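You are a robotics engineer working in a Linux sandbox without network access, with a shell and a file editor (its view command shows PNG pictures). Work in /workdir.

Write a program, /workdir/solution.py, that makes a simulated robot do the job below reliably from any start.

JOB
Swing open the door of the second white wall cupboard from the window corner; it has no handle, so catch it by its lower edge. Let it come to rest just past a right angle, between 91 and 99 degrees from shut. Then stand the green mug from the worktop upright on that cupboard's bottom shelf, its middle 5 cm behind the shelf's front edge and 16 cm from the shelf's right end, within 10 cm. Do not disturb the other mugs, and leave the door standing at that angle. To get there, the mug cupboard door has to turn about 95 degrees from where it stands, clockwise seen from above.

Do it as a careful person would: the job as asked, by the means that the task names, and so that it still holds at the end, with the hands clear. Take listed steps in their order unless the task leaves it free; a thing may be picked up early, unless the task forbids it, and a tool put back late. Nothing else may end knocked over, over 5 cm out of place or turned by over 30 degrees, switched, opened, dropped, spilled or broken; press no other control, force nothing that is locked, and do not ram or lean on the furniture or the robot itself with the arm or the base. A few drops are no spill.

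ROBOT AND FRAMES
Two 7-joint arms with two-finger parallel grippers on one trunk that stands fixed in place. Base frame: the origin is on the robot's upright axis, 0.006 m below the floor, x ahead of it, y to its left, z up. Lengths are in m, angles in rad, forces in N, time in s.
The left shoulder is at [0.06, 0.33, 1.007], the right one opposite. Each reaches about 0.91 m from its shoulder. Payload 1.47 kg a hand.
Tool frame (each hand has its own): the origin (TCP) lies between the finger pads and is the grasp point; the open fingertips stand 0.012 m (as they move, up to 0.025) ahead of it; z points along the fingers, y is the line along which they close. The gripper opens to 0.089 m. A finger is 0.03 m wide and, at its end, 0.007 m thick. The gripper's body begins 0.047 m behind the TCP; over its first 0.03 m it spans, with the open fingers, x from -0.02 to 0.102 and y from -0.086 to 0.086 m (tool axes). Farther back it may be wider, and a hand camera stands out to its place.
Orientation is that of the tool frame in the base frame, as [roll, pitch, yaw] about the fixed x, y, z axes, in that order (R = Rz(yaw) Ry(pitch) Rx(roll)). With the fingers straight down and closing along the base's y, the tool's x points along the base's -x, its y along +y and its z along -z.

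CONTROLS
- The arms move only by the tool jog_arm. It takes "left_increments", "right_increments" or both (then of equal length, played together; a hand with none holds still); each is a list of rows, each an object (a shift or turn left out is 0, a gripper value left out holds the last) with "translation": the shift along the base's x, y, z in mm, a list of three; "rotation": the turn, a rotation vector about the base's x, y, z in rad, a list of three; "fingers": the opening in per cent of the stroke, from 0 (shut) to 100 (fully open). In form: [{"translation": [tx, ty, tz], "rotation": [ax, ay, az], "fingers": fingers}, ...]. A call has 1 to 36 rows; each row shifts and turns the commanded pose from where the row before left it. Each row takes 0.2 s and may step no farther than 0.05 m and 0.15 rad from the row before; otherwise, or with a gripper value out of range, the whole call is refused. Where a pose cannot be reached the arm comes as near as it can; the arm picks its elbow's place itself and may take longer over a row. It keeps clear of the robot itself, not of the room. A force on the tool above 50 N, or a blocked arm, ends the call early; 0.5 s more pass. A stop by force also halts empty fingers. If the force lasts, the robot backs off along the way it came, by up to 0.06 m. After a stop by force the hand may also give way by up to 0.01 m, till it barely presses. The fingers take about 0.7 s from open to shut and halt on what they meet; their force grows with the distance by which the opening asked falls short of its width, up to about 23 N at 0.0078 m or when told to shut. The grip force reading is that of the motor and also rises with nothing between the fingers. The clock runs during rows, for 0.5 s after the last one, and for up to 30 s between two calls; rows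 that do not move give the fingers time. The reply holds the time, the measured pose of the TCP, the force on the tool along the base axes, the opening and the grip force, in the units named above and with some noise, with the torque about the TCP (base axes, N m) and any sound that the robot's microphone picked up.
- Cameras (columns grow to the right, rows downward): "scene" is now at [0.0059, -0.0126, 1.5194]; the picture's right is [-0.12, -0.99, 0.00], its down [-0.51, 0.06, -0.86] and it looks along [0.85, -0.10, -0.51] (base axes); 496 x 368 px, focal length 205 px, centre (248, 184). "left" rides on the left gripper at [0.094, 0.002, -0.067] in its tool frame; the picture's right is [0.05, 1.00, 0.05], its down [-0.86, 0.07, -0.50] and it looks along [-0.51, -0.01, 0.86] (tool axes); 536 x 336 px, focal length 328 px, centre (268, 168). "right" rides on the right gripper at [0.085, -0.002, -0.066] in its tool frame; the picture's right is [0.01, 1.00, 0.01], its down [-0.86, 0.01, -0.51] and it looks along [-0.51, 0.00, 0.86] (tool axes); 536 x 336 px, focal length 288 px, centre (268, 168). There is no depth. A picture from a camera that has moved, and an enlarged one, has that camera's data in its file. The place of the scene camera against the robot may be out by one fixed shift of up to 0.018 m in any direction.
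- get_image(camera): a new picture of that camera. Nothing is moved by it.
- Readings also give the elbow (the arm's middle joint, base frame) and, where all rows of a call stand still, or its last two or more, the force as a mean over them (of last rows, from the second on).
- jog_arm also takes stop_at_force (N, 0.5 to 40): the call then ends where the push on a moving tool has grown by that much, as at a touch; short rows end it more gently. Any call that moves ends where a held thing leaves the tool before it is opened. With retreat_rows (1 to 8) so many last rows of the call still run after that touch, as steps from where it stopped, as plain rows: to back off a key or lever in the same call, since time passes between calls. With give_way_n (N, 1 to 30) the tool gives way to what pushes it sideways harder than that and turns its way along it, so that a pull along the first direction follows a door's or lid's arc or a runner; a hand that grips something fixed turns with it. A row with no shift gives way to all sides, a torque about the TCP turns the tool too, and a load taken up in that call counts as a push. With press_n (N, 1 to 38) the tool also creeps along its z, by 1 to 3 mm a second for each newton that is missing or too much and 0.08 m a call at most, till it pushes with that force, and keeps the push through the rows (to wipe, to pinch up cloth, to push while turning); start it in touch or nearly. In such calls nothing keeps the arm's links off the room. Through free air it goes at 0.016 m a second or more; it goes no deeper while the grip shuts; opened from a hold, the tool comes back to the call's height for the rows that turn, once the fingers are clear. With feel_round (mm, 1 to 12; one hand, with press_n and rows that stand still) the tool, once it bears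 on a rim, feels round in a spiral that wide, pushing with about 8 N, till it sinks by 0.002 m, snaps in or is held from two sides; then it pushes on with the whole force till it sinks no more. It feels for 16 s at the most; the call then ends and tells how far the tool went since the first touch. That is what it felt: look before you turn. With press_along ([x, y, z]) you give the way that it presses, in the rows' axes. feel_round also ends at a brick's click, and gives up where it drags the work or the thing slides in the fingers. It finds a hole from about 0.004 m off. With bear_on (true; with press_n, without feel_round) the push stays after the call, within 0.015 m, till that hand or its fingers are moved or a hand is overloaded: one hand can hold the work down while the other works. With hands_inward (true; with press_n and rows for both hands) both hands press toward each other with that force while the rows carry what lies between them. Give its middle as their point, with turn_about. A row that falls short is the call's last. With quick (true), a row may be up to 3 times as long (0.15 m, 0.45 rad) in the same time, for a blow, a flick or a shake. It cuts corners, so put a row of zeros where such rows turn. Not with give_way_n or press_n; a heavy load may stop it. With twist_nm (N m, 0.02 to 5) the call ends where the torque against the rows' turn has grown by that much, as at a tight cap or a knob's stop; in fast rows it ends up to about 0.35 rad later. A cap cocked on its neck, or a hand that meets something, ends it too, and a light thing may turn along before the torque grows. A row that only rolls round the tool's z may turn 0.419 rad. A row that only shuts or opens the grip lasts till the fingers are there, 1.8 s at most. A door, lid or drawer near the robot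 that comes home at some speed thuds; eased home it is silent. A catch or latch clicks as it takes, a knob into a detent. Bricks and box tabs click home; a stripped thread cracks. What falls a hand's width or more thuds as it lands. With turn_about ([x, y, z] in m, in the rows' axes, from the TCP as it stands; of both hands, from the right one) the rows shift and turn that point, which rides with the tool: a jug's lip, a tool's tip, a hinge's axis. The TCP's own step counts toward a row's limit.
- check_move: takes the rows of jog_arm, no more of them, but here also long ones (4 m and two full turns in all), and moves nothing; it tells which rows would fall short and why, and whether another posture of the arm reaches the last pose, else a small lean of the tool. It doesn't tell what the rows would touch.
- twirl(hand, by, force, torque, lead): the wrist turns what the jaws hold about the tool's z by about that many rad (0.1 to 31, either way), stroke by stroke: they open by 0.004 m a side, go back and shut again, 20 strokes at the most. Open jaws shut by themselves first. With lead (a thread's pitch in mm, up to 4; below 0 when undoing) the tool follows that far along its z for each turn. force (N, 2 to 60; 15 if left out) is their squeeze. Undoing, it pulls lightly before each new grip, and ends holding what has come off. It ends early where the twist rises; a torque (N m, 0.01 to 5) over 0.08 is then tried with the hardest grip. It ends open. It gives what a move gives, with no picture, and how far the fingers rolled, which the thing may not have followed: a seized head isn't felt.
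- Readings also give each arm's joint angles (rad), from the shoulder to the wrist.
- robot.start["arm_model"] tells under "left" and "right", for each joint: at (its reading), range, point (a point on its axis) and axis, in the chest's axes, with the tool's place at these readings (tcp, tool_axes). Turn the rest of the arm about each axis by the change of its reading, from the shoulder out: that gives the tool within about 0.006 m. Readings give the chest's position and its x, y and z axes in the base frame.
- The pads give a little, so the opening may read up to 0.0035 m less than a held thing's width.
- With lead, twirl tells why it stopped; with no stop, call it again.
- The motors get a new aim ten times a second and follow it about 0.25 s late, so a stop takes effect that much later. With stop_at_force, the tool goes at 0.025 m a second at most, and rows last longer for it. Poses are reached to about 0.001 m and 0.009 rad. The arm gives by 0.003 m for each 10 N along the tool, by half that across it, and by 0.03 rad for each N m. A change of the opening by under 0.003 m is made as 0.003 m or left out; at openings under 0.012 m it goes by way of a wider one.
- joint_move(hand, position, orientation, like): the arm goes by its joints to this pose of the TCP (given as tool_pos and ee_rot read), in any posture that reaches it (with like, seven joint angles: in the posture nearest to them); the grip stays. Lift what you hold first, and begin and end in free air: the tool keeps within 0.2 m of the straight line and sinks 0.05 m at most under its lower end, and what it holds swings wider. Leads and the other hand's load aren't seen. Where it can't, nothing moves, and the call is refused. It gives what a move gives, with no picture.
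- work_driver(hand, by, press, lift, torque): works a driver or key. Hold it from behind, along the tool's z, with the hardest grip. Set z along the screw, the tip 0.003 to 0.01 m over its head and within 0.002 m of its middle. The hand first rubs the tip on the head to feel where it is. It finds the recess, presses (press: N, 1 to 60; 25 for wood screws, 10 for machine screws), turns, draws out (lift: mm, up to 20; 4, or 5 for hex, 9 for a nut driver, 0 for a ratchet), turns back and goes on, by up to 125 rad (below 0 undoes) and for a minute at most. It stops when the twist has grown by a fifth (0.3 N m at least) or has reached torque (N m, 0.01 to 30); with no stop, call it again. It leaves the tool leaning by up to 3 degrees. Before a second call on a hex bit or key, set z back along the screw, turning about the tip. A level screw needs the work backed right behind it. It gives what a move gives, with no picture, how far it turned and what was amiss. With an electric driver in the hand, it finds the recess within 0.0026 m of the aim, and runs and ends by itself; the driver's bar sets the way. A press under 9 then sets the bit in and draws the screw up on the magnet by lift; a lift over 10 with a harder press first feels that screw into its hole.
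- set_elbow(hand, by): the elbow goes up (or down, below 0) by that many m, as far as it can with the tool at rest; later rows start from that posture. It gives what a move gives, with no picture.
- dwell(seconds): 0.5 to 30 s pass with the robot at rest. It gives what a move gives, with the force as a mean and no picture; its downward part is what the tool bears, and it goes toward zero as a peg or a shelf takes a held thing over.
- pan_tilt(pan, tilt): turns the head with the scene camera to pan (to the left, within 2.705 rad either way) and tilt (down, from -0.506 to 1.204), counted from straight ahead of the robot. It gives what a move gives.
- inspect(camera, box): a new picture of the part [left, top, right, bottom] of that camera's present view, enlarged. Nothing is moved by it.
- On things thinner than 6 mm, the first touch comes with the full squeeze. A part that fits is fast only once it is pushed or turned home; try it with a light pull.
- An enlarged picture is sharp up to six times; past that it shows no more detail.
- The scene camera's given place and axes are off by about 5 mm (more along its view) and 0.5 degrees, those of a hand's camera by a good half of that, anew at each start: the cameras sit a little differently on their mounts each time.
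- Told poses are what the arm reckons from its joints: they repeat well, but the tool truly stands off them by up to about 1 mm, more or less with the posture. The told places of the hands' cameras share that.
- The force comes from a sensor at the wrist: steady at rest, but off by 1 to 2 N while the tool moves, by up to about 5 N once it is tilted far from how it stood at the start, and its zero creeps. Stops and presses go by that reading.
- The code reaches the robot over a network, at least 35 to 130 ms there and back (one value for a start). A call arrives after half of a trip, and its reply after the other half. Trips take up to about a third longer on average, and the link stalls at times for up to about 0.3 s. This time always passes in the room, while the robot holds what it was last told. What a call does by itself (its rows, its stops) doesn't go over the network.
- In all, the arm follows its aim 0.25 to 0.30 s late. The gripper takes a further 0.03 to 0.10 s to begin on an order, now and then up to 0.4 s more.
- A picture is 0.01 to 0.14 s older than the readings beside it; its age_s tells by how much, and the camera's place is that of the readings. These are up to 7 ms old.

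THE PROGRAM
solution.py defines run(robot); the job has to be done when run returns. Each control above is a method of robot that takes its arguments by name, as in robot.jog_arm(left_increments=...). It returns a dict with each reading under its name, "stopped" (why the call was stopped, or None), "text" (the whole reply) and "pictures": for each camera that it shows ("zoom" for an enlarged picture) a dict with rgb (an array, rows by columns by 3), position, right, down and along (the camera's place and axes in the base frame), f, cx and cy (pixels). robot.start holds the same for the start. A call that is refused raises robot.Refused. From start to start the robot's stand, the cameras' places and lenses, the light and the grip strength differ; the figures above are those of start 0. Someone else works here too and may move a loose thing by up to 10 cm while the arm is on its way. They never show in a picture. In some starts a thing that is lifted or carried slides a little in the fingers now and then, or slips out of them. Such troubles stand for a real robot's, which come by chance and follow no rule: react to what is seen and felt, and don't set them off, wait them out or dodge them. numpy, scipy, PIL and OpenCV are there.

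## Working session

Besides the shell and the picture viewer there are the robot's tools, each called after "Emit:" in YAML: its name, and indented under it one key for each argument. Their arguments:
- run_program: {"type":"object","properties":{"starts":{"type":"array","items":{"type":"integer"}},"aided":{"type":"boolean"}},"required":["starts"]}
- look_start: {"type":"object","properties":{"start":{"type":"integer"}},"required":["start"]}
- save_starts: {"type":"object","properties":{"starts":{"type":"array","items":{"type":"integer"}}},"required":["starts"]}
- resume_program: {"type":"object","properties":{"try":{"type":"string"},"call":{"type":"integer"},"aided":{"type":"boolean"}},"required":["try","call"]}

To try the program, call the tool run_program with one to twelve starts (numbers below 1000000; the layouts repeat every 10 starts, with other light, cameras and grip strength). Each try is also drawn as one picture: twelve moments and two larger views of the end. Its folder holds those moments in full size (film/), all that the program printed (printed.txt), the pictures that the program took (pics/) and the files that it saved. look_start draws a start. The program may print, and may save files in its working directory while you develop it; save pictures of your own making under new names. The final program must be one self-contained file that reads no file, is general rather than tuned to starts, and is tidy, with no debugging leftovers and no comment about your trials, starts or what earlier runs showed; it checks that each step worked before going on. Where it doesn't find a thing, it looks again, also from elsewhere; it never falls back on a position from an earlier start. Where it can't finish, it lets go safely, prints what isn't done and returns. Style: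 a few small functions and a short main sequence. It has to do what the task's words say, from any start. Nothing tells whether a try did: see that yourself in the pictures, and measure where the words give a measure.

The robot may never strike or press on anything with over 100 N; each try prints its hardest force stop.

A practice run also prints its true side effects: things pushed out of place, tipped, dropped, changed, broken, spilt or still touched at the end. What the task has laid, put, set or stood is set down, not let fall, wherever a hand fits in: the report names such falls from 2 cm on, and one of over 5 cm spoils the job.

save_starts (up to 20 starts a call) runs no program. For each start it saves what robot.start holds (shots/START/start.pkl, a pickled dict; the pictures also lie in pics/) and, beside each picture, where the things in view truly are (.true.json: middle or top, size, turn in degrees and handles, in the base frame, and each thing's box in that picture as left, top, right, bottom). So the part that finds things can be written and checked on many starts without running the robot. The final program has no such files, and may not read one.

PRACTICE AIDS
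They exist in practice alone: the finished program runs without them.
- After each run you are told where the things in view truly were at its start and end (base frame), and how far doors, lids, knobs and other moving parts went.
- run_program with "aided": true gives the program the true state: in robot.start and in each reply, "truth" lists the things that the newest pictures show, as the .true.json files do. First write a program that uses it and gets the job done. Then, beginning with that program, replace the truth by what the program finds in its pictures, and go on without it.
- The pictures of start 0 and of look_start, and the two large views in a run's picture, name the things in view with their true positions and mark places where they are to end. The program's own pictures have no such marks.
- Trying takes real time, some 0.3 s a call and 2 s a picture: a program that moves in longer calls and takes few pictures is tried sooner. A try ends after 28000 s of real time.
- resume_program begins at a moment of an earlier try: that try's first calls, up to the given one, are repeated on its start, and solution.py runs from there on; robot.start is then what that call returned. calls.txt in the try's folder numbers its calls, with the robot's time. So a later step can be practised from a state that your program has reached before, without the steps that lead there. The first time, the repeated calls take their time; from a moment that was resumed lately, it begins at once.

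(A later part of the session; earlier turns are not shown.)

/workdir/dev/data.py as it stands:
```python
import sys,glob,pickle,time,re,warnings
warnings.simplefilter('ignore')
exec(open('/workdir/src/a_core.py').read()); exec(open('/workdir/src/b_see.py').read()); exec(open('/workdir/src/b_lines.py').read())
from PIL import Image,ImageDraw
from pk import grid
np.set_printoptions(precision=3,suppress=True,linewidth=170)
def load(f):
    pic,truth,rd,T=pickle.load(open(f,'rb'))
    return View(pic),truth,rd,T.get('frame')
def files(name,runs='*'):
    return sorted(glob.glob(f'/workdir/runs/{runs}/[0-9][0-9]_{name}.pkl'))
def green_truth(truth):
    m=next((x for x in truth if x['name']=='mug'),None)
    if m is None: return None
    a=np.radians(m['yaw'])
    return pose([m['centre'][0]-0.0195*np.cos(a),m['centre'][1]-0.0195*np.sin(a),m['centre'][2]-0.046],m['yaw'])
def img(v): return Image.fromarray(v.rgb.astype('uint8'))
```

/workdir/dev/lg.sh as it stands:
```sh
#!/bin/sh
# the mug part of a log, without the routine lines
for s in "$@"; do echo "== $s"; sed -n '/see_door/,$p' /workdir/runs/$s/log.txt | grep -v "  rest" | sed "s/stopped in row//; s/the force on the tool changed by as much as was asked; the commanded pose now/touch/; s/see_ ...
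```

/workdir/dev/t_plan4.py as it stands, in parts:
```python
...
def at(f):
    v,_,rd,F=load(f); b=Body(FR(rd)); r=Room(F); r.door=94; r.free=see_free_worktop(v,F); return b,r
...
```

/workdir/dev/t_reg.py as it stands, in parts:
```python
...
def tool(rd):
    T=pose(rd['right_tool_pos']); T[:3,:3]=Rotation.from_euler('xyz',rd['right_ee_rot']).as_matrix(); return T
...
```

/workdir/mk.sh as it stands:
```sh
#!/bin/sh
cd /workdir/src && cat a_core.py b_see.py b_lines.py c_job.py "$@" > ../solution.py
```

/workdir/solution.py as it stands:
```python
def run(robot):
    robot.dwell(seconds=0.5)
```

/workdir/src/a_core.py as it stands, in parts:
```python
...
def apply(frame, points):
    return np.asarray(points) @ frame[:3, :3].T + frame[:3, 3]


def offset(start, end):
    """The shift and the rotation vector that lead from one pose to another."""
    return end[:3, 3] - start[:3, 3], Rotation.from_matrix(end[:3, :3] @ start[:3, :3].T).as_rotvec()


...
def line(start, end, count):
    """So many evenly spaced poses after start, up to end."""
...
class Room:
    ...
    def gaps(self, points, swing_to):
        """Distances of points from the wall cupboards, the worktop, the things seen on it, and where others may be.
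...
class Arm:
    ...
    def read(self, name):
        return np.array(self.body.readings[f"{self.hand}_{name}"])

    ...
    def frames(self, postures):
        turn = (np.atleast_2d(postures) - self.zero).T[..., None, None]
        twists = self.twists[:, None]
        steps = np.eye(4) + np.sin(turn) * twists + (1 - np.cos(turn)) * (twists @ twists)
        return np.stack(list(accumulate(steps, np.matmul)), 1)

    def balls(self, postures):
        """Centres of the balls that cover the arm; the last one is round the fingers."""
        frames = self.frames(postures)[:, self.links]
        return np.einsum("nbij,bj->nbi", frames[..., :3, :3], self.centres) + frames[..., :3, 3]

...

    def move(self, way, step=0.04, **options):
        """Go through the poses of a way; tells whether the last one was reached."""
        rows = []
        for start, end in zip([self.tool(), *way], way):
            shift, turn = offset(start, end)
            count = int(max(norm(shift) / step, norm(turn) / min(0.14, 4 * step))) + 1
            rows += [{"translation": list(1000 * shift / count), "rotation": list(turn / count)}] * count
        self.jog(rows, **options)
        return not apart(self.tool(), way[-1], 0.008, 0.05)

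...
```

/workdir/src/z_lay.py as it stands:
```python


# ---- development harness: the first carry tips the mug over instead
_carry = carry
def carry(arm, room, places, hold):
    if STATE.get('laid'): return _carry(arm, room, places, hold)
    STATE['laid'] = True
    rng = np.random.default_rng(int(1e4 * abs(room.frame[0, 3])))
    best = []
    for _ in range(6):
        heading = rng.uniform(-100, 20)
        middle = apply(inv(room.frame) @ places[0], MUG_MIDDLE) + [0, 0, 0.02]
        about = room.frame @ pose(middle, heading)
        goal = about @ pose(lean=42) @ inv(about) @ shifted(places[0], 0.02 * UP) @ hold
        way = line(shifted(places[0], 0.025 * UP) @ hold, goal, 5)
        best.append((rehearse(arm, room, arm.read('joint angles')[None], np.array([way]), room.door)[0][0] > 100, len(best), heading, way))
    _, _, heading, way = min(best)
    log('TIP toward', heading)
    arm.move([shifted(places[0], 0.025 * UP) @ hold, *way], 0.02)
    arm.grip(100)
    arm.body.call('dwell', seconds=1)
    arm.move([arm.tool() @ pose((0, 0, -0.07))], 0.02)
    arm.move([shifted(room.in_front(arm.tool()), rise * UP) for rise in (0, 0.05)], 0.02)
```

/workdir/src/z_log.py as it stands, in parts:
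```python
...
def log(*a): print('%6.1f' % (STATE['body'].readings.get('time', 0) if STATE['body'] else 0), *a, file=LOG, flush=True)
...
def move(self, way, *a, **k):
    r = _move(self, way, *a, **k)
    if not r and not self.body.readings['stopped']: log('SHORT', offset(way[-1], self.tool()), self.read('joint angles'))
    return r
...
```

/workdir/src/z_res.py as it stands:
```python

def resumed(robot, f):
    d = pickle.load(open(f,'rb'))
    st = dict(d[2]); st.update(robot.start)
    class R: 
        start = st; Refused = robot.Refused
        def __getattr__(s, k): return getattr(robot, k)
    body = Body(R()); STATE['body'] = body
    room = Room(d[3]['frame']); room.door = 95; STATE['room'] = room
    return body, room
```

```bash
cd /workdir/dev && cat > t_b.py <<'E'
from t_plan4 import *
b,r=at('../runs/039_start100/04_right.pkl'); a=b.right
def qs(d):
    for l in open(d+'/log.txt'):
        if ' rest ' in l:
            n=np.array(re.findall(r'-?\d+\.\d*',l),float); yield n[0],n[2:]
    for f in sorted(glob.glob(d+'/*.pkl')):
        rd=load(f)[2]; yield rd['time'],np.array(rd['right_joint angles'])
for d in ['039_start100','037_start100','038_start2310','038_start46310','036_start10','036_start80']:
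    Q=sorted(qs('../runs/'+d),key=lambda x:x[0]); T=np.array([q[0] for q in Q]); B=a.balls(np.array([q[1] for q in Q]))
    G=np.array(r.gaps(B,95))-a.radii
    print(d,'lowest ball',[(round(T[i]),(B[i,1:,2]-a.radii[1:]).min().round(3)) for i in np.argsort((B[:,1:,2]-a.radii[1:]).min(1))[:3]], 'min j1',min(q[1][0] for q in Q))
    if d=='039_start100':
        for t,bb in zip(T,B):
            if 140<t<165: print(t,'elbow',bb[3],'wrist',bb[9],'hand',bb[-1])
print(a.pivots[:2],b.left.balls(b.left.read('joint angles'))[0,[0,3,9,15]])
E
python t_b.py
```

```text
039_start100 lowest ball [(121, np.float64(0.937)), (164, np.float64(0.939)), (160, np.float64(0.943))] min j1 -0.3
140.4 elbow [ 0.012 -0.382  1.306] wrist [ 0.305 -0.068  1.301] hand [ 0.451 -0.219  1.175]
142.0 elbow [-0.013 -0.395  1.298] wrist [ 0.285 -0.084  1.314] hand [ 0.449 -0.218  1.191]
142.0 elbow [-0.013 -0.395  1.298] wrist [ 0.285 -0.084  1.314] hand [ 0.449 -0.218  1.191]
146.3 elbow [-0.059 -0.392  1.284] wrist [ 0.219 -0.072  1.358] hand [ 0.405 -0.22   1.299]
147.9 elbow [-0.085 -0.387  1.272] wrist [ 0.19  -0.071  1.37 ] hand [ 0.378 -0.229  1.365]
149.5 elbow [-0.076 -0.363  1.28 ] wrist [ 0.225 -0.06   1.326] hand [ 0.405 -0.223  1.36 ]
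152.0 elbow [-0.017 -0.342  1.304] wrist [ 0.304 -0.072  1.214] hand [ 0.488 -0.23   1.252]
154.6 elbow [ 0.074 -0.355  1.312] wrist [ 0.357 -0.146  1.07 ] hand [ 0.537 -0.31   1.043]
156.2 elbow [ 0.073 -0.355  1.312] wrist [ 0.357 -0.145  1.072] hand [ 0.537 -0.309  1.043]
159.8 elbow [ 0.139 -0.371  1.3  ] wrist [ 0.378 -0.163  1.013] hand [ 0.558 -0.328  0.988]
163.7 elbow [ 0.164 -0.392  1.288] wrist [ 0.424 -0.208  1.005] hand [ 0.605 -0.371  0.984]
037_start100 lowest ball [(95, np.float64(0.937)), (91, np.float64(0.944)), (98, np.float64(0.966))] min j1 -0.079
038_start2310 lowest ball [(107, np.float64(0.937)), (103, np.float64(0.939)), (87, np.float64(0.965))] min j1 -0.262
038_start46310 lowest ball [(110, np.float64(0.931)), (106, np.float64(0.937)), (114, np.float64(0.96))] min j1 -2.0
036_start10 lowest ball [(100, np.float64(0.934)), (97, np.float64(0.941)), (106, np.float64(0.973))] min j1 -1.991
036_start80 lowest ball [(149, np.float64(0.933)), (235, np.float64(0.933)), (289, np.float64(0.934))] min j1 -1.478
[[ 0.06  -0.33   1.007]
 [ 0.06  -0.33   1.007]] [[0.059 0.401 1.062]
 [0.029 0.512 1.254]
 [0.327 0.331 1.475]
 [0.328 0.331 1.23 ]]
```

```bash
cd /workdir && printf 'def run(robot):\n    for _ in range(8):\n        robot.dwell(seconds=30)\n' > solution.py
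```

```text
(no output)
```

Emit:
run_program:
  starts: [100,10]

```text
start 100: the program ran to its end; ended at 245 s after 8 calls; force stops 0; side effects: none; picture: runs/046_start100/film.png
truly, at the start (base frame, m): mug cupboard door middle [0.828, -0.242, 1.796], turned to 0.0 degrees (shut 0.0, open 100.0); mug middle [0.565, -0.387, 0.962], turned -40.0 degrees
truly, at the end (base frame, m): mug cupboard door middle [0.828, -0.242, 1.796], turned to 0.0 degrees (shut 0.0, open 100.0); mug middle [0.565, -0.387, 0.962], turned -40.0 degrees
truly, parts that move: mug cupboard door turns from 0 (shut) to 100 (open) degrees: 0 at the start, 0 to 0 on the way, 0 at the end

start 10: the program ran to its end; ended at 245 s after 8 calls; force stops 0; side effects: none; picture: runs/046_start10/film.png
truly, at the start (base frame, m): mug cupboard door middle [0.828, -0.242, 1.796], turned to 0.0 degrees (shut 0.0, open 100.0); mug middle [0.565, -0.387, 0.962], turned -40.0 degrees
truly, at the end (base frame, m): mug cupboard door middle [0.828, -0.242, 1.796], turned to 0.0 degrees (shut 0.0, open 100.0); mug middle [0.565, -0.387, 0.962], turned -40.0 degrees
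truly, parts that move: mug cupboard door turns from 0 (shut) to 100 (open) degrees: 0 at the start, 0 to 0 on the way, 0 at the end
```

Emit:
resume_program:
  try: "039_start100"
  call: 61

```text
start 100: the program ran to its end; ended at 391 s after 8 calls; force stops 0; side effects: none; picture: runs/047_start100/film.png
truly, at the start (base frame, m): mug cupboard door middle [0.828, -0.242, 1.796], turned to 0.0 degrees (shut 0.0, open 100.0); mug middle [0.565, -0.387, 0.962], turned -40.0 degrees
truly, at the end (base frame, m): mug cupboard door middle [0.795, 0.164, 1.796], turned to 94.6 degrees (shut 0.0, open 100.0); mug middle [0.622, -0.389, 0.962], turned -42.0 degrees; kettle lid middle [0.816, -0.232, 1.131], turned to -0.0 degrees (shut 0.0, open 82.0)
truly, parts that move: mug cupboard door turns from 0 (shut) to 100 (open) degrees: 0 at the start, 0 to 94.6 on the way, 94.6 at the end; kettle lid turns from 0 (shut) to 82 (open) degrees: -0 at the start, -0 to -0 on the way, -0 at the end
```

```bash
cd /workdir && cat > solution.py <<'E'
def run(robot):
    print(robot.start["text"][:1500])
    robot.dwell(seconds=2)
E
```

```text
(no output)
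```

Emit:
resume_program:
  try: "039_start100"
  call: 63

```text
start 100: the program ran to its end; ended at 152 s after 1 calls; force stops 0; side effects: none; picture: runs/048_start100/film.png
truly, at the start (base frame, m): mug cupboard door middle [0.828, -0.242, 1.796], turned to 0.0 degrees (shut 0.0, open 100.0); mug middle [0.565, -0.387, 0.962], turned -40.0 degrees
truly, at the end (base frame, m): mug cupboard door middle [0.795, 0.164, 1.796], turned to 94.6 degrees (shut 0.0, open 100.0); mug middle [0.622, -0.389, 0.962], turned -42.0 degrees
truly, parts that move: mug cupboard door turns from 0 (shut) to 100 (open) degrees: 0 at the start, 0 to 94.6 on the way, 94.6 at the end
time: 149.5
left_tool_pos: [0.3271, 0.3302, 1.2296]
left_ee_rot: [-3.141, 0.0, -3.142]
left_wrist_force: [0.0, 0.0, 0.2]
left_ft_torque: [-0.03, 0.0, 0.01]
left_width: 0.0888
left_finger_force: 0.1
left_joint angles: [1.559, -0.913, -0.571, 1.688, -0.557, 2.201, -2.307]
left_elbow: [0.086, 0.5349, 1.2211]
right_tool_pos: [0.4045, -0.2229, 1.3602]
right_ee_rot: [-1.208, -1.164, -2.649]
right_wrist_force: [0.1, -1.1, 0.0]
right_ft_torque: [-0.01, 0.02, 0.1]
right_width: 0.0888
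right_finger_force: 0.1
right_joint angles: [0.045, -0.749, 0.6, 2.208, -1.319, 1.262, 1.983]
right_elbow: [-0.1088, -0.308, 1.251]
right joints allow a turn about the tool's z of: [1.047, -5.061]
chest position: [0.0, 0.0001, 1.0071]
chest axes: [[1.0, 0.0, 0.0], [0.0, 1.0, 0.0], [0.0, 0.0, 1.0]]
head pan, tilt: [0.077, -0.421]
```

```bash
cd /workdir/runs && grep -rl "towel" --include=*.json --include=*.txt . ../shots ../start0 | head; cat 032_start70/solution.py | tail -20; cat 030_start10/printed.txt 031_start10/printed.txt 032_start70/printed.txt | cut -c1-300; cat 033_start10/printed.txt 034_start10/printed.txt 035_start80/printed.txt | cut -c1-400
```

```text
from PIL import Image
import numpy as np
def run(robot):
    r=robot.jog_arm(left_increments=[{'translation':[-10,-15,-15]}]*10)
    print(r['chest position'],r['left_tool_pos'])
    a=np.asarray(robot.get_image(camera='left')['pictures']['left']['rgb'],'uint8')
    r=robot.jog_arm(left_increments=[{'rotation':[0.08,0,0]}]*8)
    r=robot.get_image(camera='left'); print([t for t in r.get('truth',[]) if 'towel' in t['name']])
    b=np.asarray(r['pictures']['left']['rgb'],'uint8')
    Image.fromarray(np.hstack([a,b])).save('towel.png')
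[-0.0, 0.0002, 1.0069] [0.2266, 0.1795, 1.0797]
[]
[-0.0, 0.0001, 1.0069] [0.2267, 0.1799, 1.0792]
[]
[0.0, -0.0, 1.0071] [0.2267, 0.1797, 1.079]
[]
{'chest position': [-0.0, 0.0001, 1.0069], 'chest axes': [[1.0, 0.0, 0.0], [0.0, 1.0, 0.0], [0.0, 0.0, 1.0]], 'right_joint angles': [0.67, 0.452, 0.096, 1.333, 2.695, 0.81, 0.454], 'right_wrist_force': [-3.7, -3.0, -4.9], 'right_tool_pos': [0.5909, 0.2295, 1.3174], 'right_elbow': [0.194, -0.217, 1.2478]}
{'chest position': [-0.0, 0.0001, 1.0069], 'chest axes': [[1.0, 0.0, 0.0], [0.0, 1.0, 0.0], [0.0, 0.0, 1.0]], 'right_joint angles': [0.668, 0.454, 0.098, 1.332, 2.683, 0.813, 0.468], 'right_wrist_force': [-3.7, -2.7, -4.7], 'right_tool_pos': [0.5911, 0.2294, 1.3172], 'right_elbow': [0.1939, -0.217, 1.2471]}
{'chest position': [-0.0, 0.0001, 1.0069], 'chest axes': [[1.0, 0.0, 0.0], [0.0, 1.0, 0.0], [0.0, 0.0, 1.0]], 'right_joint angles': [0.775, 0.988, 0.028, 0.463, 2.525, 0.499, 0.696], 'right_wrist_force': [-3.9, -2.9, -5.0], 'right_tool_pos': [0.6431, 0.2898, 1.3148], 'right_elbow': [0.255, -0.138, 1.1238]}
{'chest position': [-0.0, 0.0001, 1.0069], 'chest axes': [[1.0, 0.0, 0.0], [0.0, 1.0, 0.0], [0.0, 0.0, 1.0]], 'right_joint angles': [0.775, 0.988, 0.028, 0.463, 2.525, 0.499, 0.695], 'right_wrist_force': [-3.9, -3.0, -4.8], 'right_tool_pos': [0.643, 0.2898, 1.3151], 'right_elbow': [0.255, -0.138, 1.1238]}
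{'chest position': [-0.0001, 0.0001, 1.0071], 'chest axes': [[1.0, 0.0, 0.0], [0.0, 1.0, 0.0], [0.0, 0.0, 1.0]], 'right_joint angles': [0.639, 0.634, 0.016, 1.34, 2.646, 1.033, 0.515], 'right_wrist_force': [-1.0, 0.5, 0.8], 'right_tool_pos': [0.6454, 0.2176, 1.2135], 'right_elbow': [0.233, -0.2002, 1.2119]}
{'chest position': [-0.0001, 0.0001, 1.0071], 'chest axes': [[1.0, 0.0, 0.0], [0.0, 1.0, 0.0], [0.0, 0.0, 1.0]], 'right_joint angles': [0.639, 0.634, 0.016, 1.34, 2.646, 1.033, 0.515], 'right_wrist_force': [-1.1, 0.5, 0.7], 'right_tool_pos': [0.6454, 0.2176, 1.2134], 'right_elbow': [0.233, -0.2002, 1.2119]}
```

View /workdir/runs/032_start70/towel.png

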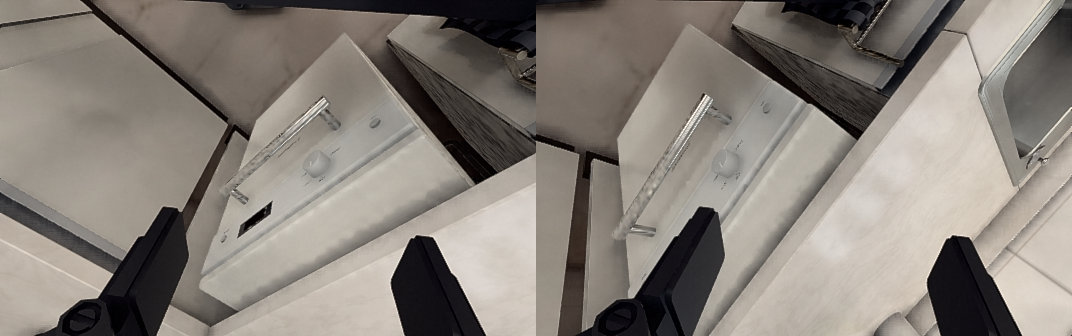

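```bash
cd /workdir && cat > src/z_t.py <<'E'

def run(robot):
    body, room = resumed(robot, '/workdir/runs/039_start100/11_right.pkl')
    a = body.right
    goal = a.frames(np.array([-0.087, -0.541, 0.693, 2.335, -1.518, 1.216, 2.18]))[0, -1] @ a.home
    print(offset(a.tool(), goal))
    for g in line(a.tool(), goal, 3):
        a.move([g], 0.008); print(body.readings['time'], a.read('joint angles'), a.read('wrist_force'), body.readings['chest position'])
E
./mk.sh z_log.py z_res.py z_t.py
```

```text
(no output)
```

Emit:
resume_program:
  try: "039_start100"
  call: 63

```text
start 100: the program ran to its end; ended at 155 s after 3 calls; force stops 0; side effects: none; picture: runs/049_start100/film.png
truly, at the start (base frame, m): mug cupboard door middle [0.828, -0.242, 1.796], turned to 0.0 degrees (shut 0.0, open 100.0); mug middle [0.565, -0.387, 0.962], turned -40.0 degrees
truly, at the end (base frame, m): mug cupboard door middle [0.795, 0.164, 1.796], turned to 94.6 degrees (shut 0.0, open 100.0); mug middle [0.622, -0.389, 0.962], turned -42.0 degrees; kettle lid middle [0.816, -0.232, 1.131], turned to -0.0 degrees (shut 0.0, open 82.0); kettle switch middle [0.773, -0.333, 0.954], turned to 0.0 degrees (shut 0.0, open 14.0); kettle middle [0.833, -0.255, 1.03], turned -52.0 degrees
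truly, parts that move: mug cupboard door turns from 0 (shut) to 100 (open) degrees: 0 at the start, 0 to 94.6 on the way, 94.6 at the end; kettle switch turns from 0 (shut) to 14 (open) degrees: 0 at the start, 0 to 0 on the way, 0 at the end; kettle lid turns from 0 (shut) to 82 (open) degrees: -0 at the start, -0 to -0 on the way, -0 at the end
(array([ 0.083, -0.008, -0.108]), array([-0.14 ,  0.103, -0.001]))
151.6 [ 0.01  -0.695  0.623  2.267 -1.379  1.234  2.049] [ 0.1 -0.6  0.2] [0.0001, 0.0001, 1.0071]
153.3 [-0.028 -0.63   0.649  2.309 -1.44   1.218  2.112] [ 0.1 -0.7  0.5] [0.0, 0.0001, 1.0071]
155.1 [-0.08  -0.538  0.689  2.335 -1.52   1.223  2.178] [ 0.2 -0.8  0.6] [0.0, 0.0001, 1.0071]
```

```bash
cd /workdir && sed -i 's/line(a.tool(), goal, 3)/[goal]/; s/0.008); print/0.03); print/' src/z_t.py && ./mk.sh z_log.py z_res.py z_t.py
```

```text
(no output)
```

Emit:
resume_program:
  try: "039_start100"
  call: 63

```text
start 100: the program ran to its end; ended at 151 s after 1 calls; force stops 0; side effects: none; picture: runs/050_start100/film.png
truly, at the start (base frame, m): mug cupboard door middle [0.828, -0.242, 1.796], turned to 0.0 degrees (shut 0.0, open 100.0); mug middle [0.565, -0.387, 0.962], turned -40.0 degrees
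truly, at the end (base frame, m): mug cupboard door middle [0.795, 0.164, 1.796], turned to 94.6 degrees (shut 0.0, open 100.0); mug middle [0.622, -0.389, 0.962], turned -42.0 degrees; kettle lid middle [0.816, -0.232, 1.131], turned to -0.0 degrees (shut 0.0, open 82.0); kettle switch middle [0.773, -0.333, 0.954], turned to 0.0 degrees (shut 0.0, open 14.0); kettle middle [0.833, -0.255, 1.03], turned -52.0 degrees
truly, parts that move: mug cupboard door turns from 0 (shut) to 100 (open) degrees: 0 at the start, 0 to 94.6 on the way, 94.6 at the end; kettle switch turns from 0 (shut) to 14 (open) degrees: 0 at the start, 0 to 0 on the way, 0 at the end; kettle lid turns from 0 (shut) to 82 (open) degrees: -0 at the start, -0 to -0 on the way, -0 at the end
(array([ 0.083, -0.008, -0.108]), array([-0.14 ,  0.103, -0.001]))
151.2 [-0.084 -0.534  0.695  2.33  -1.518  1.227  2.182] [ 0.3 -0.6  0.9] [-0.0001, 0.0001, 1.0071]
```

```bash
cd /workdir && sed -i 's/def move(self, way, step=0.04/def move(self, way, step=0.02/; s/norm(turn) \/ min(0.14, 4 \* step))) + 1/norm(turn) \/ (4 * step))) + 1/' src/a_core.py && sed -i -E '/arm\.move/ s/, 0\.02([,)])/\1/g' src/c_job.py && grep -n "\.move(" src/a_core.py src/c_job.py && grep -n "count = int" src/a_core.py && sed -i 's/heading = rng.uniform(-100, 20)/heading = rng.uniform(-120, -45)/; s/pose(lean=42)/pose(lean=55)/' src/z_lay.py && ./mk.sh z_log.py z_lay.py
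```

```text
src/a_core.py:199:            self.move([shifted(goal, beyond)], 0.002, stop_at_force=4)
src/a_core.py:306:            if not arm.move(lead[done - 5:done]):
src/a_core.py:307:                arm.move([start])
src/c_job.py:59:    if not (arm.move(way[1:3], stop_at_force=10) and arm.touch(way[3], 0.035 * UP)):
src/c_job.py:60:        arm.move(way[2::-1])
src/c_job.py:76:        arm.move(ways[index][1:3])
src/c_job.py:78:    if arm.move(way[3:5], 0.01) and arm.move(way[5:-3], 0.015) and arm.move(way[-3:-2], 0.004):
src/c_job.py:79:        arm.move(way[-2:], 0.007)
src/c_job.py:81:        arm.move([shifted(arm.tool(), -0.06 * UP)], 0.01)
src/c_job.py:157:        reached = arm.move([approach_way(room, mug, hold)[step]], 0.01, stop_at_force=5)
src/c_job.py:160:            arm.move(passed[::-1])
src/c_job.py:168:    arm.move(approach_way(room, arm.tool() @ inv(hold), hold)[2::-2])
src/c_job.py:197:        going = arm.move([places[step] @ hold], **guard) and arm.holds_mug()
src/c_job.py:205:            arm.move(places[step - 1:0:-1] @ hold)
src/c_job.py:211:        arm.move([shifted(room.in_front(arm.tool()), rise * UP) for rise in (0, 0.05)])
191:            count = int(max(norm(shift) / step, norm(turn) / (4 * step))) + 1
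```

Emit:
run_program:
  starts: [100,2310,103,106,109,102]

```text
start 100: the program ran to its end; ended at 202 s after 86 calls; force stops 0; side effects: none; picture: runs/051_start100/film.png
truly, at the start (base frame, m): mug cupboard door middle [0.828, -0.242, 1.796], turned to 0.0 degrees (shut 0.0, open 100.0); mug middle [0.565, -0.387, 0.962], turned -40.0 degrees
truly, at the end (base frame, m): mug cupboard door middle [0.795, 0.163, 1.796], turned to 94.4 degrees (shut 0.0, open 100.0); mug middle [0.834, -0.358, 1.405], turned 30.0 degrees; teacup middle [0.779, -0.429, 1.686], turned -101.0 degrees; mug middle [0.908, -0.259, 1.405], turned -129.0 degrees; teacup middle [0.864, -0.319, 1.686], turned -89.0 degrees; mug middle [0.892, -0.457, 1.405], turned -131.0 degrees; mug middle [0.995, -0.334, 1.405], turned -128.0 degrees; kettle lid middle [0.816, -0.232, 1.131], turned to -0.0 degrees (shut 0.0, open 82.0); teacup middle [0.91, -0.483, 1.686], turned -131.0 degrees; mug middle [1.007, -0.139, 1.405], turned -130.0 degrees; teacup middle [0.99, -0.32, 1.686], turned -159.0 degrees; teacup middle [0.984, -0.144, 1.686], turned -162.0 degrees
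truly, parts that move: mug cupboard door turns from 0 (shut) to 100 (open) degrees: 0 at the start, 0 to 94.4 on the way, 94.4 at the end; kettle lid turns from 0 (shut) to 82 (open) degrees: -0 at the start, -0 to -0 on the way, -0 at the end; kettle switch turns from 0 (shut) to 14 (open) degrees: 0 at the start, 0 to 0 on the way, 0 at the end; dishwasher start button slides from 0 (shut) to 2 (open) mm: -0 at the start, -0 to -0 on the way, -0 at the end; dishwasher program dial turns from 0 (shut) to 240 (open) degrees: 0 at the start, 0 to 0 on the way, 0 at the end; dishwasher power button slides from 0 (shut) to 2 (open) mm: -0 at the start, -0 to -0 on the way, -0 at the end
Done: the mug stands on the shelf and the door at 95 degrees.

start 2310: the program ran to its end; ended at 202 s after 87 calls; force stops 0; side effects: none; picture: runs/051_start2310/film.png
truly, at the start (base frame, m): mug cupboard door middle [0.828, -0.242, 1.796], turned to 0.0 degrees (shut 0.0, open 100.0); mug middle [0.565, -0.387, 0.962], turned -40.0 degrees
truly, at the end (base frame, m): mug cupboard door middle [0.794, 0.162, 1.796], turned to 94.2 degrees (shut 0.0, open 100.0); mug middle [0.835, -0.359, 1.405], turned 31.0 degrees; teacup middle [0.779, -0.429, 1.686], turned -101.0 degrees; mug middle [0.908, -0.259, 1.405], turned -129.0 degrees; teacup middle [0.864, -0.319, 1.686], turned -89.0 degrees; mug middle [0.892, -0.457, 1.405], turned -131.0 degrees; mug middle [0.995, -0.334, 1.405], turned -128.0 degrees; kettle lid middle [0.816, -0.232, 1.131], turned to -0.0 degrees (shut 0.0, open 82.0); teacup middle [0.91, -0.483, 1.686], turned -131.0 degrees; mug middle [1.007, -0.139, 1.405], turned -130.0 degrees; teacup middle [0.99, -0.32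, 1.686], turned -159.0 degrees; teacup middle [0.984, -0.144, 1.686], turned -162.0 degrees
truly, parts that move: mug cupboard door turns from 0 (shut) to 100 (open) degrees: 0 at the start, 0 to 94.2 on the way, 94.2 at the end; kettle lid turns from 0 (shut) to 82 (open) degrees: -0 at the start, -0 to -0 on the way, -0 at the end; kettle switch turns from 0 (shut) to 14 (open) degrees: 0 at the start, 0 to 0 on the way, 0 at the end; dishwasher start button slides from 0 (shut) to 2 (open) mm: -0 at the start, -0 to -0 on the way, -0 at the end
Done: the mug stands on the shelf and the door at 94 degrees.

start 103: the program ran to its end; ended at 205 s after 86 calls; force stops 0; side effects: none; picture: runs/051_start103/film.png
truly, at the start (base frame, m): mug cupboard door middle [0.812, -0.327, 1.794], turned to 0.0 degrees (shut 0.0, open 100.0); mug middle [0.534, -0.444, 0.96], turned -46.0 degrees
truly, at the end (base frame, m): mug cupboard door middle [0.825, 0.083, 1.794], turned to 95.5 degrees (shut 0.0, open 100.0); mug middle [0.805, -0.441, 1.403], turned 29.0 degrees; teacup middle [0.726, -0.489, 1.684], turned -155.0 degrees; mug middle [0.889, -0.353, 1.403], turned -135.0 degrees; mug middle [0.853, -0.548, 1.403], turned -137.0 degrees; teacup middle [0.882, -0.38, 1.684], turned -126.0 degrees; mug middle [0.968, -0.436, 1.403], turned -134.0 degrees; kettle lid middle [0.801, -0.316, 1.129], turned to -0.0 degrees (shut 0.0, open 82.0); teacup middle [0.914, -0.528, 1.684], turned -99.0 degrees; mug middle [1.0, -0.244, 1.403], turned -136.0 degrees; teacup middle [0.989, -0.251, 1.684], turned -150.0 degrees
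truly, parts that move: mug cupboard door turns from 0 (shut) to 100 (open) degrees: 0 at the start, 0 to 95.5 on the way, 95.5 at the end; kettle lid turns from 0 (shut) to 82 (open) degrees: -0 at the start, -0 to -0 on the way, -0 at the end; kettle switch turns from 0 (shut) to 14 (open) degrees: 0 at the start, 0 to 0 on the way, 0 at the end; dishwasher start button slides from 0 (shut) to 2 (open) mm: -0 at the start, -0 to -0 on the way, -0 at the end; dishwasher program dial turns from 0 (shut) to 240 (open) degrees: 0 at the start, 0 to 0 on the way, 0 at the end
Done: the mug stands on the shelf and the door at 95 degrees.

start 106: the program ran to its end; ended at 250 s after 96 calls; force stops 0; side effects: none; picture: runs/051_start106/film.png
truly, at the start (base frame, m): mug cupboard door middle [0.767, -0.417, 1.786], turned to 0.0 degrees (shut 0.0, open 100.0); mug middle [0.481, -0.509, 0.952], turned -51.0 degrees
truly, at the end (base frame, m): mug cupboard door middle [0.815, -0.01, 1.786], turned to 95.3 degrees (shut 0.0, open 100.0); mug middle [0.751, -0.54, 1.395], turned -9.0 degrees; mug middle [0.842, -0.449, 1.395], turned -140.0 degrees; teacup middle [0.685, -0.564, 1.676], turned -172.0 degrees; teacup middle [0.832, -0.491, 1.676], turned -115.0 degrees; mug middle [0.789, -0.64, 1.395], turned -142.0 degrees; mug middle [0.914, -0.539, 1.395], turned -139.0 degrees; mug middle [0.963, -0.35, 1.395], turned -141.0 degrees; kettle lid middle [0.757, -0.405, 1.121], turned to -0.0 degrees (shut 0.0, open 82.0); teacup middle [0.94, -0.361, 1.676], turned -135.0 degrees; teacup middle [0.807, -0.677, 1.676], turned -103.0 degrees; teacup middle [0.91, -0.572, 1.676], turned -119.0 degrees
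truly, parts that move: mug cupboard door turns from 0 (shut) to 100 (open) degrees: 0 at the start, 0 to 95.3 on the way, 95.3 at the end; kettle switch turns from 0 (shut) to 14 (open) degrees: 0 at the start, 0 to 0 on the way, 0 at the end; kettle lid turns from 0 (shut) to 82 (open) degrees: -0 at the start, -0 to -0 on the way, -0 at the end; dishwasher program dial turns from 0 (shut) to 240 (open) degrees: 0 at the start, 0 to 0 on the way, 0 at the end; dishwasher power button slides from 0 (shut) to 2 (open) mm: -0 at the start, -0 to -0 on the way, -0 at the end; plate cupboard door turns from 0 (shut) to 100 (open) degrees: 0 at the start, 0 to 0 on the way, 0 at the end
Done: the mug stands on the shelf and the door at 94 degrees.

start 109: the program ran to its end; ended at 184 s after 86 calls; force stops 0; side effects: none; picture: runs/051_start109/film.png
truly, at the start (base frame, m): mug cupboard door middle [0.347, -0.799, 1.796], turned to 0.0 degrees (shut 0.0, open 100.0); mug middle [0.065, -0.694, 0.962], turned -89.0 degrees
truly, at the end (base frame, m): mug cupboard door middle [0.632, -0.508, 1.796], turned to 94.6 degrees (shut 0.0, open 100.0); mug middle [0.263, -0.882, 1.405], turned -31.0 degrees; mug middle [0.386, -0.87, 1.405], turned -178.0 degrees; teacup middle [0.185, -0.897, 1.686], turned 159.0 degrees; teacup middle [0.346, -0.884, 1.686], turned -133.0 degrees; mug middle [0.226, -0.988, 1.405], turned -180.0 degrees; mug middle [0.386, -0.986, 1.405], turned -177.0 degrees; kettle lid middle [0.346, -0.783, 1.131], turned to -0.0 degrees (shut 0.0, open 82.0); mug middle [0.542, -0.867, 1.405], turned -179.0 degrees; teacup middle [0.518, -0.864, 1.686], turned 170.0 degrees; teacup middle [0.203, -1.035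, 1.686], turned 140.0 degrees; teacup middle [0.374, -1.016, 1.686], turned -178.0 degrees
truly, parts that move: mug cupboard door turns from 0 (shut) to 100 (open) degrees: 0 at the start, 0 to 94.6 on the way, 94.6 at the end; kettle lid turns from 0 (shut) to 82 (open) degrees: -0 at the start, -0 to -0 on the way, -0 at the end; dishwasher power button slides from 0 (shut) to 2 (open) mm: -0 at the start, -0 to -0 on the way, -0 at the end; kettle switch turns from 0 (shut) to 14 (open) degrees: 0 at the start, 0 to 0 on the way, 0 at the end
Done: the mug stands on the shelf and the door at 94 degrees.

start 102: the program ran to its end; ended at 249 s after 111 calls; force stops 0; side effects: none; picture: runs/051_start102/film.png
truly, at the start (base frame, m): mug cupboard door middle [0.423, -0.829, 1.797], turned to 0.0 degrees (shut 0.0, open 100.0); mug middle [0.138, -0.734, 0.964], turned -87.0 degrees
truly, at the end (base frame, m): mug cupboard door middle [0.697, -0.529, 1.797], turned to 94.4 degrees (shut 0.0, open 100.0); mug middle [0.338, -0.915, 1.407], turned -43.0 degrees; mug middle [0.465, -0.899, 1.407], turned -176.0 degrees; teacup middle [0.311, -0.91, 1.688], turned -178.0 degrees; teacup middle [0.448, -0.887, 1.688], turned 169.0 degrees; mug middle [0.309, -1.022, 1.407], turned -178.0 degrees; mug middle [0.469, -1.014, 1.407], turned -175.0 degrees; teacup middle [0.278, -1.018, 1.688], turned 179.0 degrees; mug middle [0.62, -0.89, 1.407], turned -177.0 degrees; kettle lid middle [0.422, -0.814, 1.133], turned to -0.0 degrees (shut 0.0, open 82.0); teacup middle [0.411, -1.019, 1.688], turned 128.0 degrees; teacup middle [0.596, -0.899, 1.688], turned -164.0 degrees
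truly, parts that move: mug cupboard door turns from 0 (shut) to 100 (open) degrees: 0 at the start, 0 to 94.4 on the way, 94.4 at the end; kettle lid turns from 0 (shut) to 82 (open) degrees: -0 at the start, -0 to -0 on the way, -0 at the end; dishwasher program dial turns from 0 (shut) to 240 (open) degrees: 0 at the start, 0 to 0 on the way, 0 at the end; kettle switch turns from 0 (shut) to 14 (open) degrees: 0 at the start, 0 to 0 on the way, 0 at the end
Done: the mug stands on the shelf and the door at 94 degrees.
```

```bash
cd /workdir/runs; for s in 100 2310 103 106 109 102; do echo == $s; ../dev/lg.sh 051_start$s | sed -n '/TIP/,/take_mug/p' | grep -v "None\|TIP" | cut -c1-95; done; grep SHORT 051*/log.txt | cut -c1-200
```

```text
== 100
 126.8 plan ('right', 0.2, 1)
 135.5 pic 9 [-0.111 -0.55  -0.389] x[ 0.82  0.25 -0.52] z[ 0.3  -0.95  0.01]')
 135.5 plan ('right', 15.2, 22)
 156.1 pic 10 [-0.112 -0.547 -0.383] x[ 0.82  0.24 -0.52] z[ 0.29 -0.96  0.02]')
 157.6 pic 11 [-0.112 -0.548 -0.383] x[ 0.82  0.24 -0.52] z[ 0.29 -0.96  0.03]')
 161.5 pic 12 [-0.112 -0.548 -0.383] x[ 0.82  0.24 -0.52] z[ 0.29 -0.96  0.02]')
 161.5 close_in True
 163.9 take_mug ('hold', array([ 0.76, -0.64, -0.09]), 'width', 0.0792, 'in [ 0.076 -0.379  0.0
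== 2310
 130.1 plan ('right', 0.5, 1)
 139.7 pic 9 [-0.132 -0.548 -0.387] x[ 0.67  0.53 -0.52] z[ 0.61 -0.79 -0.02]')
 139.7 plan ('right', 16.6, 22)
 157.1 pic 10 [-0.13  -0.546 -0.382] x[ 0.71  0.49 -0.52] z[ 0.59 -0.81  0.05]')
 158.8 pic 11 [-0.131 -0.547 -0.38 ] x[ 0.7   0.49 -0.52] z[ 0.59 -0.81  0.03]')
 162.6 pic 12 [-0.131 -0.547 -0.378] x[ 0.69  0.5  -0.52] z[ 0.6  -0.8   0.02]')
 162.6 close_in True
 165.0 take_mug ('hold', array([ 0.76, -0.64, -0.09]), 'width', 0.0787, 'in [ 0.076 -0.379  0.0
== 103
 122.7 plan ('right', 1.1, 3)
 136.1 pic 9 [-0.123 -0.563 -0.395] x[ 0.69  0.53 -0.49] z[ 0.61 -0.79  0.01]')
 136.1 plan ('right', 16.7, 22)
 161.4 pic 10 [-0.127 -0.561 -0.386] x[ 0.71  0.51 -0.49] z[ 0.6  -0.8   0.03]')
 163.1 pic 11 [-0.127 -0.561 -0.386] x[ 0.71  0.51 -0.49] z[ 0.6  -0.8   0.03]')
 166.9 pic 12 [-0.127 -0.56  -0.386] x[ 0.71  0.51 -0.49] z[ 0.6  -0.8   0.03]')
 166.9 close_in True
 169.2 take_mug ('hold', array([ 0.76, -0.64, -0.09]), 'width', 0.0792, 'in [ 0.076 -0.379  0.0
== 106
 170.5 plan ('right', 0.2, 1)
 179.5 pic 10 [-0.122 -0.614 -0.395] x[ 0.86 -0.04 -0.5 ] z[-0.03 -1.    0.04]')
 179.5 plan ('right', 10.4, 18)
 205.4 pic 11 [-0.125 -0.613 -0.385] x[ 0.86 -0.03 -0.5 ] z[-0.02 -1.    0.02]')
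 207.1 pic 12 [-0.124 -0.613 -0.385] x[ 0.86 -0.03 -0.5 ] z[-0.02 -1.    0.03]')
 211.0 pic 13 [-0.125 -0.613 -0.385] x[ 0.86 -0.04 -0.5 ] z[-0.03 -1.    0.03]')
 211.0 close_in True
 213.2 take_mug ('hold', array([ 0.76, -0.64, -0.09]), 'width', 0.0792, 'in [ 0.076 -0.378  0.0
== 109
 118.0 plan ('right', 0.4, 1)
 126.7 pic 9 [-0.123 -0.556 -0.388] x[ 0.74  0.45 -0.5 ] z[ 0.5  -0.86 -0.03]')
 126.7 plan ('right', 12.0, 20)
 140.7 pic 10 [-0.125 -0.553 -0.377] x[ 0.73  0.47 -0.5 ] z[ 0.51 -0.86 -0.08]')
 142.5 pic 11 [-0.125 -0.551 -0.382] x[ 0.77  0.4  -0.5 ] z[ 0.47 -0.88  0.04]')
 146.2 pic 12 [-0.126 -0.551 -0.381] x[ 0.77  0.4  -0.5 ] z[ 0.48 -0.88  0.04]')
 146.2 close_in True
 148.6 take_mug ('hold', array([ 0.76, -0.64, -0.09]), 'width', 0.0792, 'in [ 0.076 -0.379  0.0
== 102
 125.9 plan ('right', 1.8, 1)
 140.1 pic 9 [-0.092 -0.557 -0.395] x[ 0.85  0.2  -0.49] z[ 0.24 -0.97  0.02]')
 140.1 plan ('right', 13.1, 0)
 159.4 pic 10 [-0.096 -0.551 -0.384] x[ 0.85  0.2  -0.49] z[ 0.24 -0.97  0.03]')
 161.3 pic 11 [-0.096 -0.551 -0.383] x[ 0.85  0.2  -0.49] z[ 0.24 -0.97  0.02]')
 165.3 pic 12 [-0.095 -0.552 -0.382] x[ 0.84  0.19 -0.51] z[ 0.23 -0.97  0.02]')
 165.3 close_in True
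 167.6 take_mug ('hold', array([ 0.57, -0.82, -0.09]), 'width', 0.078, 'in [ 0.076 -0.378  0.08
```

```bash
cd /workdir/runs; for s in 051_start102 039_start101 039_start108; do echo == $s; ../dev/lg.sh $s | sed -n '/TIP/,$p' | sed -n '/take_mug/,$p' | sed '1d' | sed '/take_mug/q' | grep -v "plan\|close_in" | cut -c1-95 | head -14; done
```

```text
== 051_start102
 168.8 pic 13 [-0.096 -0.552 -0.353] x[ 0.84  0.2  -0.5 ] z[ 0.23 -0.97  0.01]')
 171.1 STOP  4 (right hand): the held thing left the tool; the commanded pose is now the measur
 171.1 pic 14', None)
 173.2 carry [-0.14  -0.614 -0.258] x[ 0.26 -0.96 -0.04] z[ 0.11  0.07 -0.99]
 173.2 pic 15', None)
 185.1 pic 16 [-0.109 -0.578 -0.394] x[ 0.87  0.05 -0.49] z[ 0.07 -1.    0.03]')
 204.5 pic 17 [-0.113 -0.571 -0.383] x[ 0.87  0.05 -0.49] z[ 0.07 -1.    0.02]')
 206.3 pic 18 [-0.113 -0.572 -0.383] x[ 0.87  0.05 -0.49] z[ 0.07 -1.    0.02]')
 210.2 pic 19 [-0.113 -0.572 -0.383] x[ 0.87  0.06 -0.49] z[ 0.07 -1.    0.02]')
 212.5 take_mug ('hold', array([ 0.76, -0.64, -0.09]), 'width', 0.0792, 'in [ 0.076 -0.378  0.0
== 039_start101
 138.4 pic 13 [-0.126 -0.538 -0.423] x[ 1.   -0.09 -0.03] z[ 0.02 -0.08  1.  ]')
 140.1 STOP  2 (right hand): touch l [-0.5  0.2  0.2]
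 140.1 touch True [0.003 0.003 0.   ]
 143.3 let_go [-0.163 -0.484 -0.243] x[ 0.21 -0.32  0.93] z[ 0.52 -0.77 -0.38]
 143.3 carry [-0.163 -0.484 -0.243] x[ 0.21 -0.32  0.93] z[ 0.52 -0.77 -0.38]
 143.3 pic 14', None)
 153.0 pic 15 [-0.126 -0.545 -0.424] x[ 1.    0.03 -0.01] z[ 0.01 -0.01  1.  ]')
 164.6 pic 16 [-0.124 -0.542 -0.424] x[ 1.   -0.09 -0.01] z[ 0.01 -0.02  1.  ]')
 168.3 pic 17 [-0.123 -0.543 -0.424] x[ 1.   -0.09  0.  ] z[-0.   -0.01  1.  ]')
 172.1 pic 18 [-0.124 -0.54  -0.423] x[ 1.   -0.08 -0.01] z[ 0.   -0.05  1.  ]')
 174.2 take_mug ('hold', array([ 0.53, -0.76, -0.37]), 'width', 0.078, 'in [ 0.076 -0.378  0.08
== 039_start108
 183.9 pic 16 [-0.225 -0.567 -0.381] x[ 0.82  0.12 -0.56] z[ 0.57 -0.04  0.82]')
 185.8 pic 17 [-0.226 -0.566 -0.339] x[ 0.82  0.15 -0.56] z[ 0.56 -0.01  0.83]')
 188.1 pic 18 [-0.204 -0.528 -0.262] x[ 0.86  0.25 -0.45] z[0.47 0.01 0.89]')
 190.5 pic 19 [-0.185 -0.491 -0.184] x[ 0.87  0.35 -0.34] z[0.35 0.03 0.94]')
 192.8 pic 20 [-0.163 -0.452 -0.107] x[ 0.86  0.46 -0.23] z[0.24 0.03 0.97]')
 195.3 pic 21 [-0.143 -0.416 -0.029] x[ 0.83  0.55 -0.12] z[0.13 0.02 0.99]')
 197.8 pic 22 [-0.123 -0.378  0.048] x[0.77 0.64 0.  ] z[-0. -0.  1.]')
 203.2 pic 23 [-0.022 -0.379  0.047] x[ 0.77  0.64 -0.01] z[0.01 0.01 1.  ]')
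 208.5 pic 24 [ 0.078 -0.378  0.048] x[ 0.76  0.65 -0.  ] z[-0.  0.  1.]')
 213.6 STOP  19 (right hand): touch  [ 0.2  0.5 -0.4]
 213.6 touch True [-0.001  0.    -0.002]
 218.1 let_go [-0.14  -0.379  0.164] x[0.34 0.02 0.94] z[ 0.94  0.02 -0.34]
 218.1 carry [-0.14  -0.379  0.164] x[0.34 0.02 0.94] z[ 0.94  0.02 -0.34]
 218.1 pic 25 [ 0.078 -0.38   0.016] x[ 0.77  0.64 -0.01] z[0.   0.01 1.  ]')
```

```bash
cd /workdir && cat > src/z_door.py <<'E'


# ---- development harness: the first swing misses its goal
_swing2 = swing
def swing(body, room):
    global DOOR_GOAL
    if room.door == 0:
        DOOR_GOAL = {83: 100, 39: 100, 81: 85, 43: 50, 77: 30, 52: 88}[min((83, 39, 81, 43, 77, 52), key=lambda k: abs(k - 100 * apply(room.frame, [0.01, -0.277, 0])[0]))]
        log('FIRST GOAL', DOOR_GOAL)
    _swing2(body, room); DOOR_GOAL = 95.0
def shelve_mug(arm, room): pass
E
./mk.sh z_log.py z_door.py
```

```text
(no output)
```

Emit:
run_program:
  starts: [100,101,103,105,106,108]

```text
start 100: the program ran to its end; ended at 145 s after 43 calls; force stops 0; side effects: none; picture: runs/052_start100/film.png
truly, at the start (base frame, m): mug cupboard door middle [0.828, -0.242, 1.796], turned to 0.0 degrees (shut 0.0, open 100.0); mug middle [0.565, -0.387, 0.962], turned -40.0 degrees
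truly, at the end (base frame, m): mug cupboard door middle [0.796, 0.165, 1.796], turned to 94.9 degrees (shut 0.0, open 100.0); mug middle [0.565, -0.387, 0.962], turned -40.0 degrees
truly, parts that move: mug cupboard door turns from 0 (shut) to 100 (open) degrees: 0 at the start, 0 to 94.9 on the way, 94.9 at the end; kettle lid turns from 0 (shut) to 82 (open) degrees: -0 at the start, -0 to -0 on the way, -0 at the end; kettle switch turns from 0 (shut) to 14 (open) degrees: 0 at the start, 0 to 0 on the way, 0 at the end; dishwasher power button slides from 0 (shut) to 2 (open) mm: -0 at the start, -0 to -0 on the way, -0 at the end; dishwasher program dial turns from 0 (shut) to 240 (open) degrees: 0 at the start, 0 to 0 on the way, 0 at the end
Done: the mug stands on the shelf and the door at 95 degrees.

start 101: the program ran to its end; ended at 122 s after 38 calls; force stops 0; side effects: none; picture: runs/052_start101/film.png
truly, at the start (base frame, m): mug cupboard door middle [0.386, -0.839, 1.784], turned to 0.0 degrees (shut 0.0, open 100.0); mug middle [0.105, -0.73, 0.95], turned -90.0 degrees
truly, at the end (base frame, m): mug cupboard door middle [0.671, -0.553, 1.784], turned to 93.5 degrees (shut 0.0, open 100.0)
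truly, parts that move: mug cupboard door turns from 0 (shut) to 100 (open) degrees: 0 at the start, 0 to 99.3 on the way, 93.5 at the end; kettle lid turns from 0 (shut) to 82 (open) degrees: -0 at the start, -0 to -0 on the way, -0 at the end
Done: the mug stands on the shelf and the door at 94 degrees.

start 103: the program ran to its end; ended at 148 s after 43 calls; force stops 0; side effects: none; picture: runs/052_start103/film.png
truly, at the start (base frame, m): mug cupboard door middle [0.812, -0.327, 1.794], turned to 0.0 degrees (shut 0.0, open 100.0); mug middle [0.534, -0.444, 0.96], turned -46.0 degrees
truly, at the end (base frame, m): mug cupboard door middle [0.824, 0.083, 1.794], turned to 95.4 degrees (shut 0.0, open 100.0); mug middle [0.534, -0.444, 0.96], turned -46.0 degrees
truly, parts that move: mug cupboard door turns from 0 (shut) to 100 (open) degrees: 0 at the start, 0 to 95.4 on the way, 95.4 at the end; kettle lid turns from 0 (shut) to 82 (open) degrees: -0 at the start, -0 to -0 on the way, -0 at the end; kettle switch turns from 0 (shut) to 14 (open) degrees: 0 at the start, 0 to 0 on the way, 0 at the end; dishwasher power button slides from 0 (shut) to 2 (open) mm: -0 at the start, -0 to -0 on the way, -0 at the end; dishwasher program dial turns from 0 (shut) to 240 (open) degrees: 0 at the start, 0 to 0 on the way, 0 at the end
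Done: the mug stands on the shelf and the door at 95 degrees.

start 105: the program ran to its end; ended at 30 s after 7 calls; force stops 0; side effects: none; picture: runs/052_start105/film.png
truly, at the start (base frame, m): mug cupboard door middle [0.43, -0.728, 1.781], turned to 0.0 degrees (shut 0.0, open 100.0); mug middle [0.141, -0.643, 0.947], turned -85.0 degrees; kettle lid middle [0.428, -0.713, 1.116], turned to -0.0 degrees (shut 0.0, open 82.0)
truly, at the end (base frame, m): mug cupboard door middle [0.43, -0.728, 1.781], turned to 0.0 degrees (shut 0.0, open 100.0); mug middle [0.141, -0.643, 0.947], turned -85.0 degrees; kettle lid middle [0.428, -0.713, 1.116], turned to -0.0 degrees (shut 0.0, open 82.0)
truly, parts that move: mug cupboard door turns from 0 (shut) to 100 (open) degrees: 0 at the start, 0 to 0 on the way, 0 at the end; kettle lid turns from 0 (shut) to 82 (open) degrees: -0 at the start, -0 to -0 on the way, -0 at the end
Not done: the door and the mug; no hand gets under the door.

start 106: the program ran to its end; ended at 29 s after 7 calls; force stops 0; side effects: none; picture: runs/052_start106/film.png
truly, at the start (base frame, m): mug cupboard door middle [0.767, -0.417, 1.786], turned to 0.0 degrees (shut 0.0, open 100.0); mug middle [0.481, -0.509, 0.952], turned -51.0 degrees
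truly, at the end (base frame, m): mug cupboard door middle [0.767, -0.417, 1.786], turned to 0.0 degrees (shut 0.0, open 100.0)
truly, parts that move: mug cupboard door turns from 0 (shut) to 100 (open) degrees: 0 at the start, 0 to 0 on the way, 0 at the end
Not done: the door and the mug; no hand gets under the door.

start 108: the program ran to its end; ended at 120 s after 38 calls; force stops 0; side effects: none; picture: runs/052_start108/film.png
truly, at the start (base frame, m): mug cupboard door middle [0.523, -0.748, 1.796], turned to 0.0 degrees (shut 0.0, open 100.0); mug middle [0.235, -0.661, 0.963], turned -85.0 degrees
truly, at the end (base frame, m): mug cupboard door middle [0.79, -0.44, 1.796], turned to 94.7 degrees (shut 0.0, open 100.0)
truly, parts that move: mug cupboard door turns from 0 (shut) to 100 (open) degrees: 0 at the start, 0 to 94.7 on the way, 94.7 at the end; kettle lid turns from 0 (shut) to 82 (open) degrees: -0 at the start, -0 to -0 on the way, -0 at the end; dishwasher program dial turns from 0 (shut) to 240 (open) degrees: 0 at the start, 0 to 0 on the way, 0 at the end; dishwasher power button slides from 0 (shut) to 2 (open) mm: -0 at the start, -0 to -0 on the way, -0 at the end
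Done: the mug stands on the shelf and the door at 94 degrees.
```

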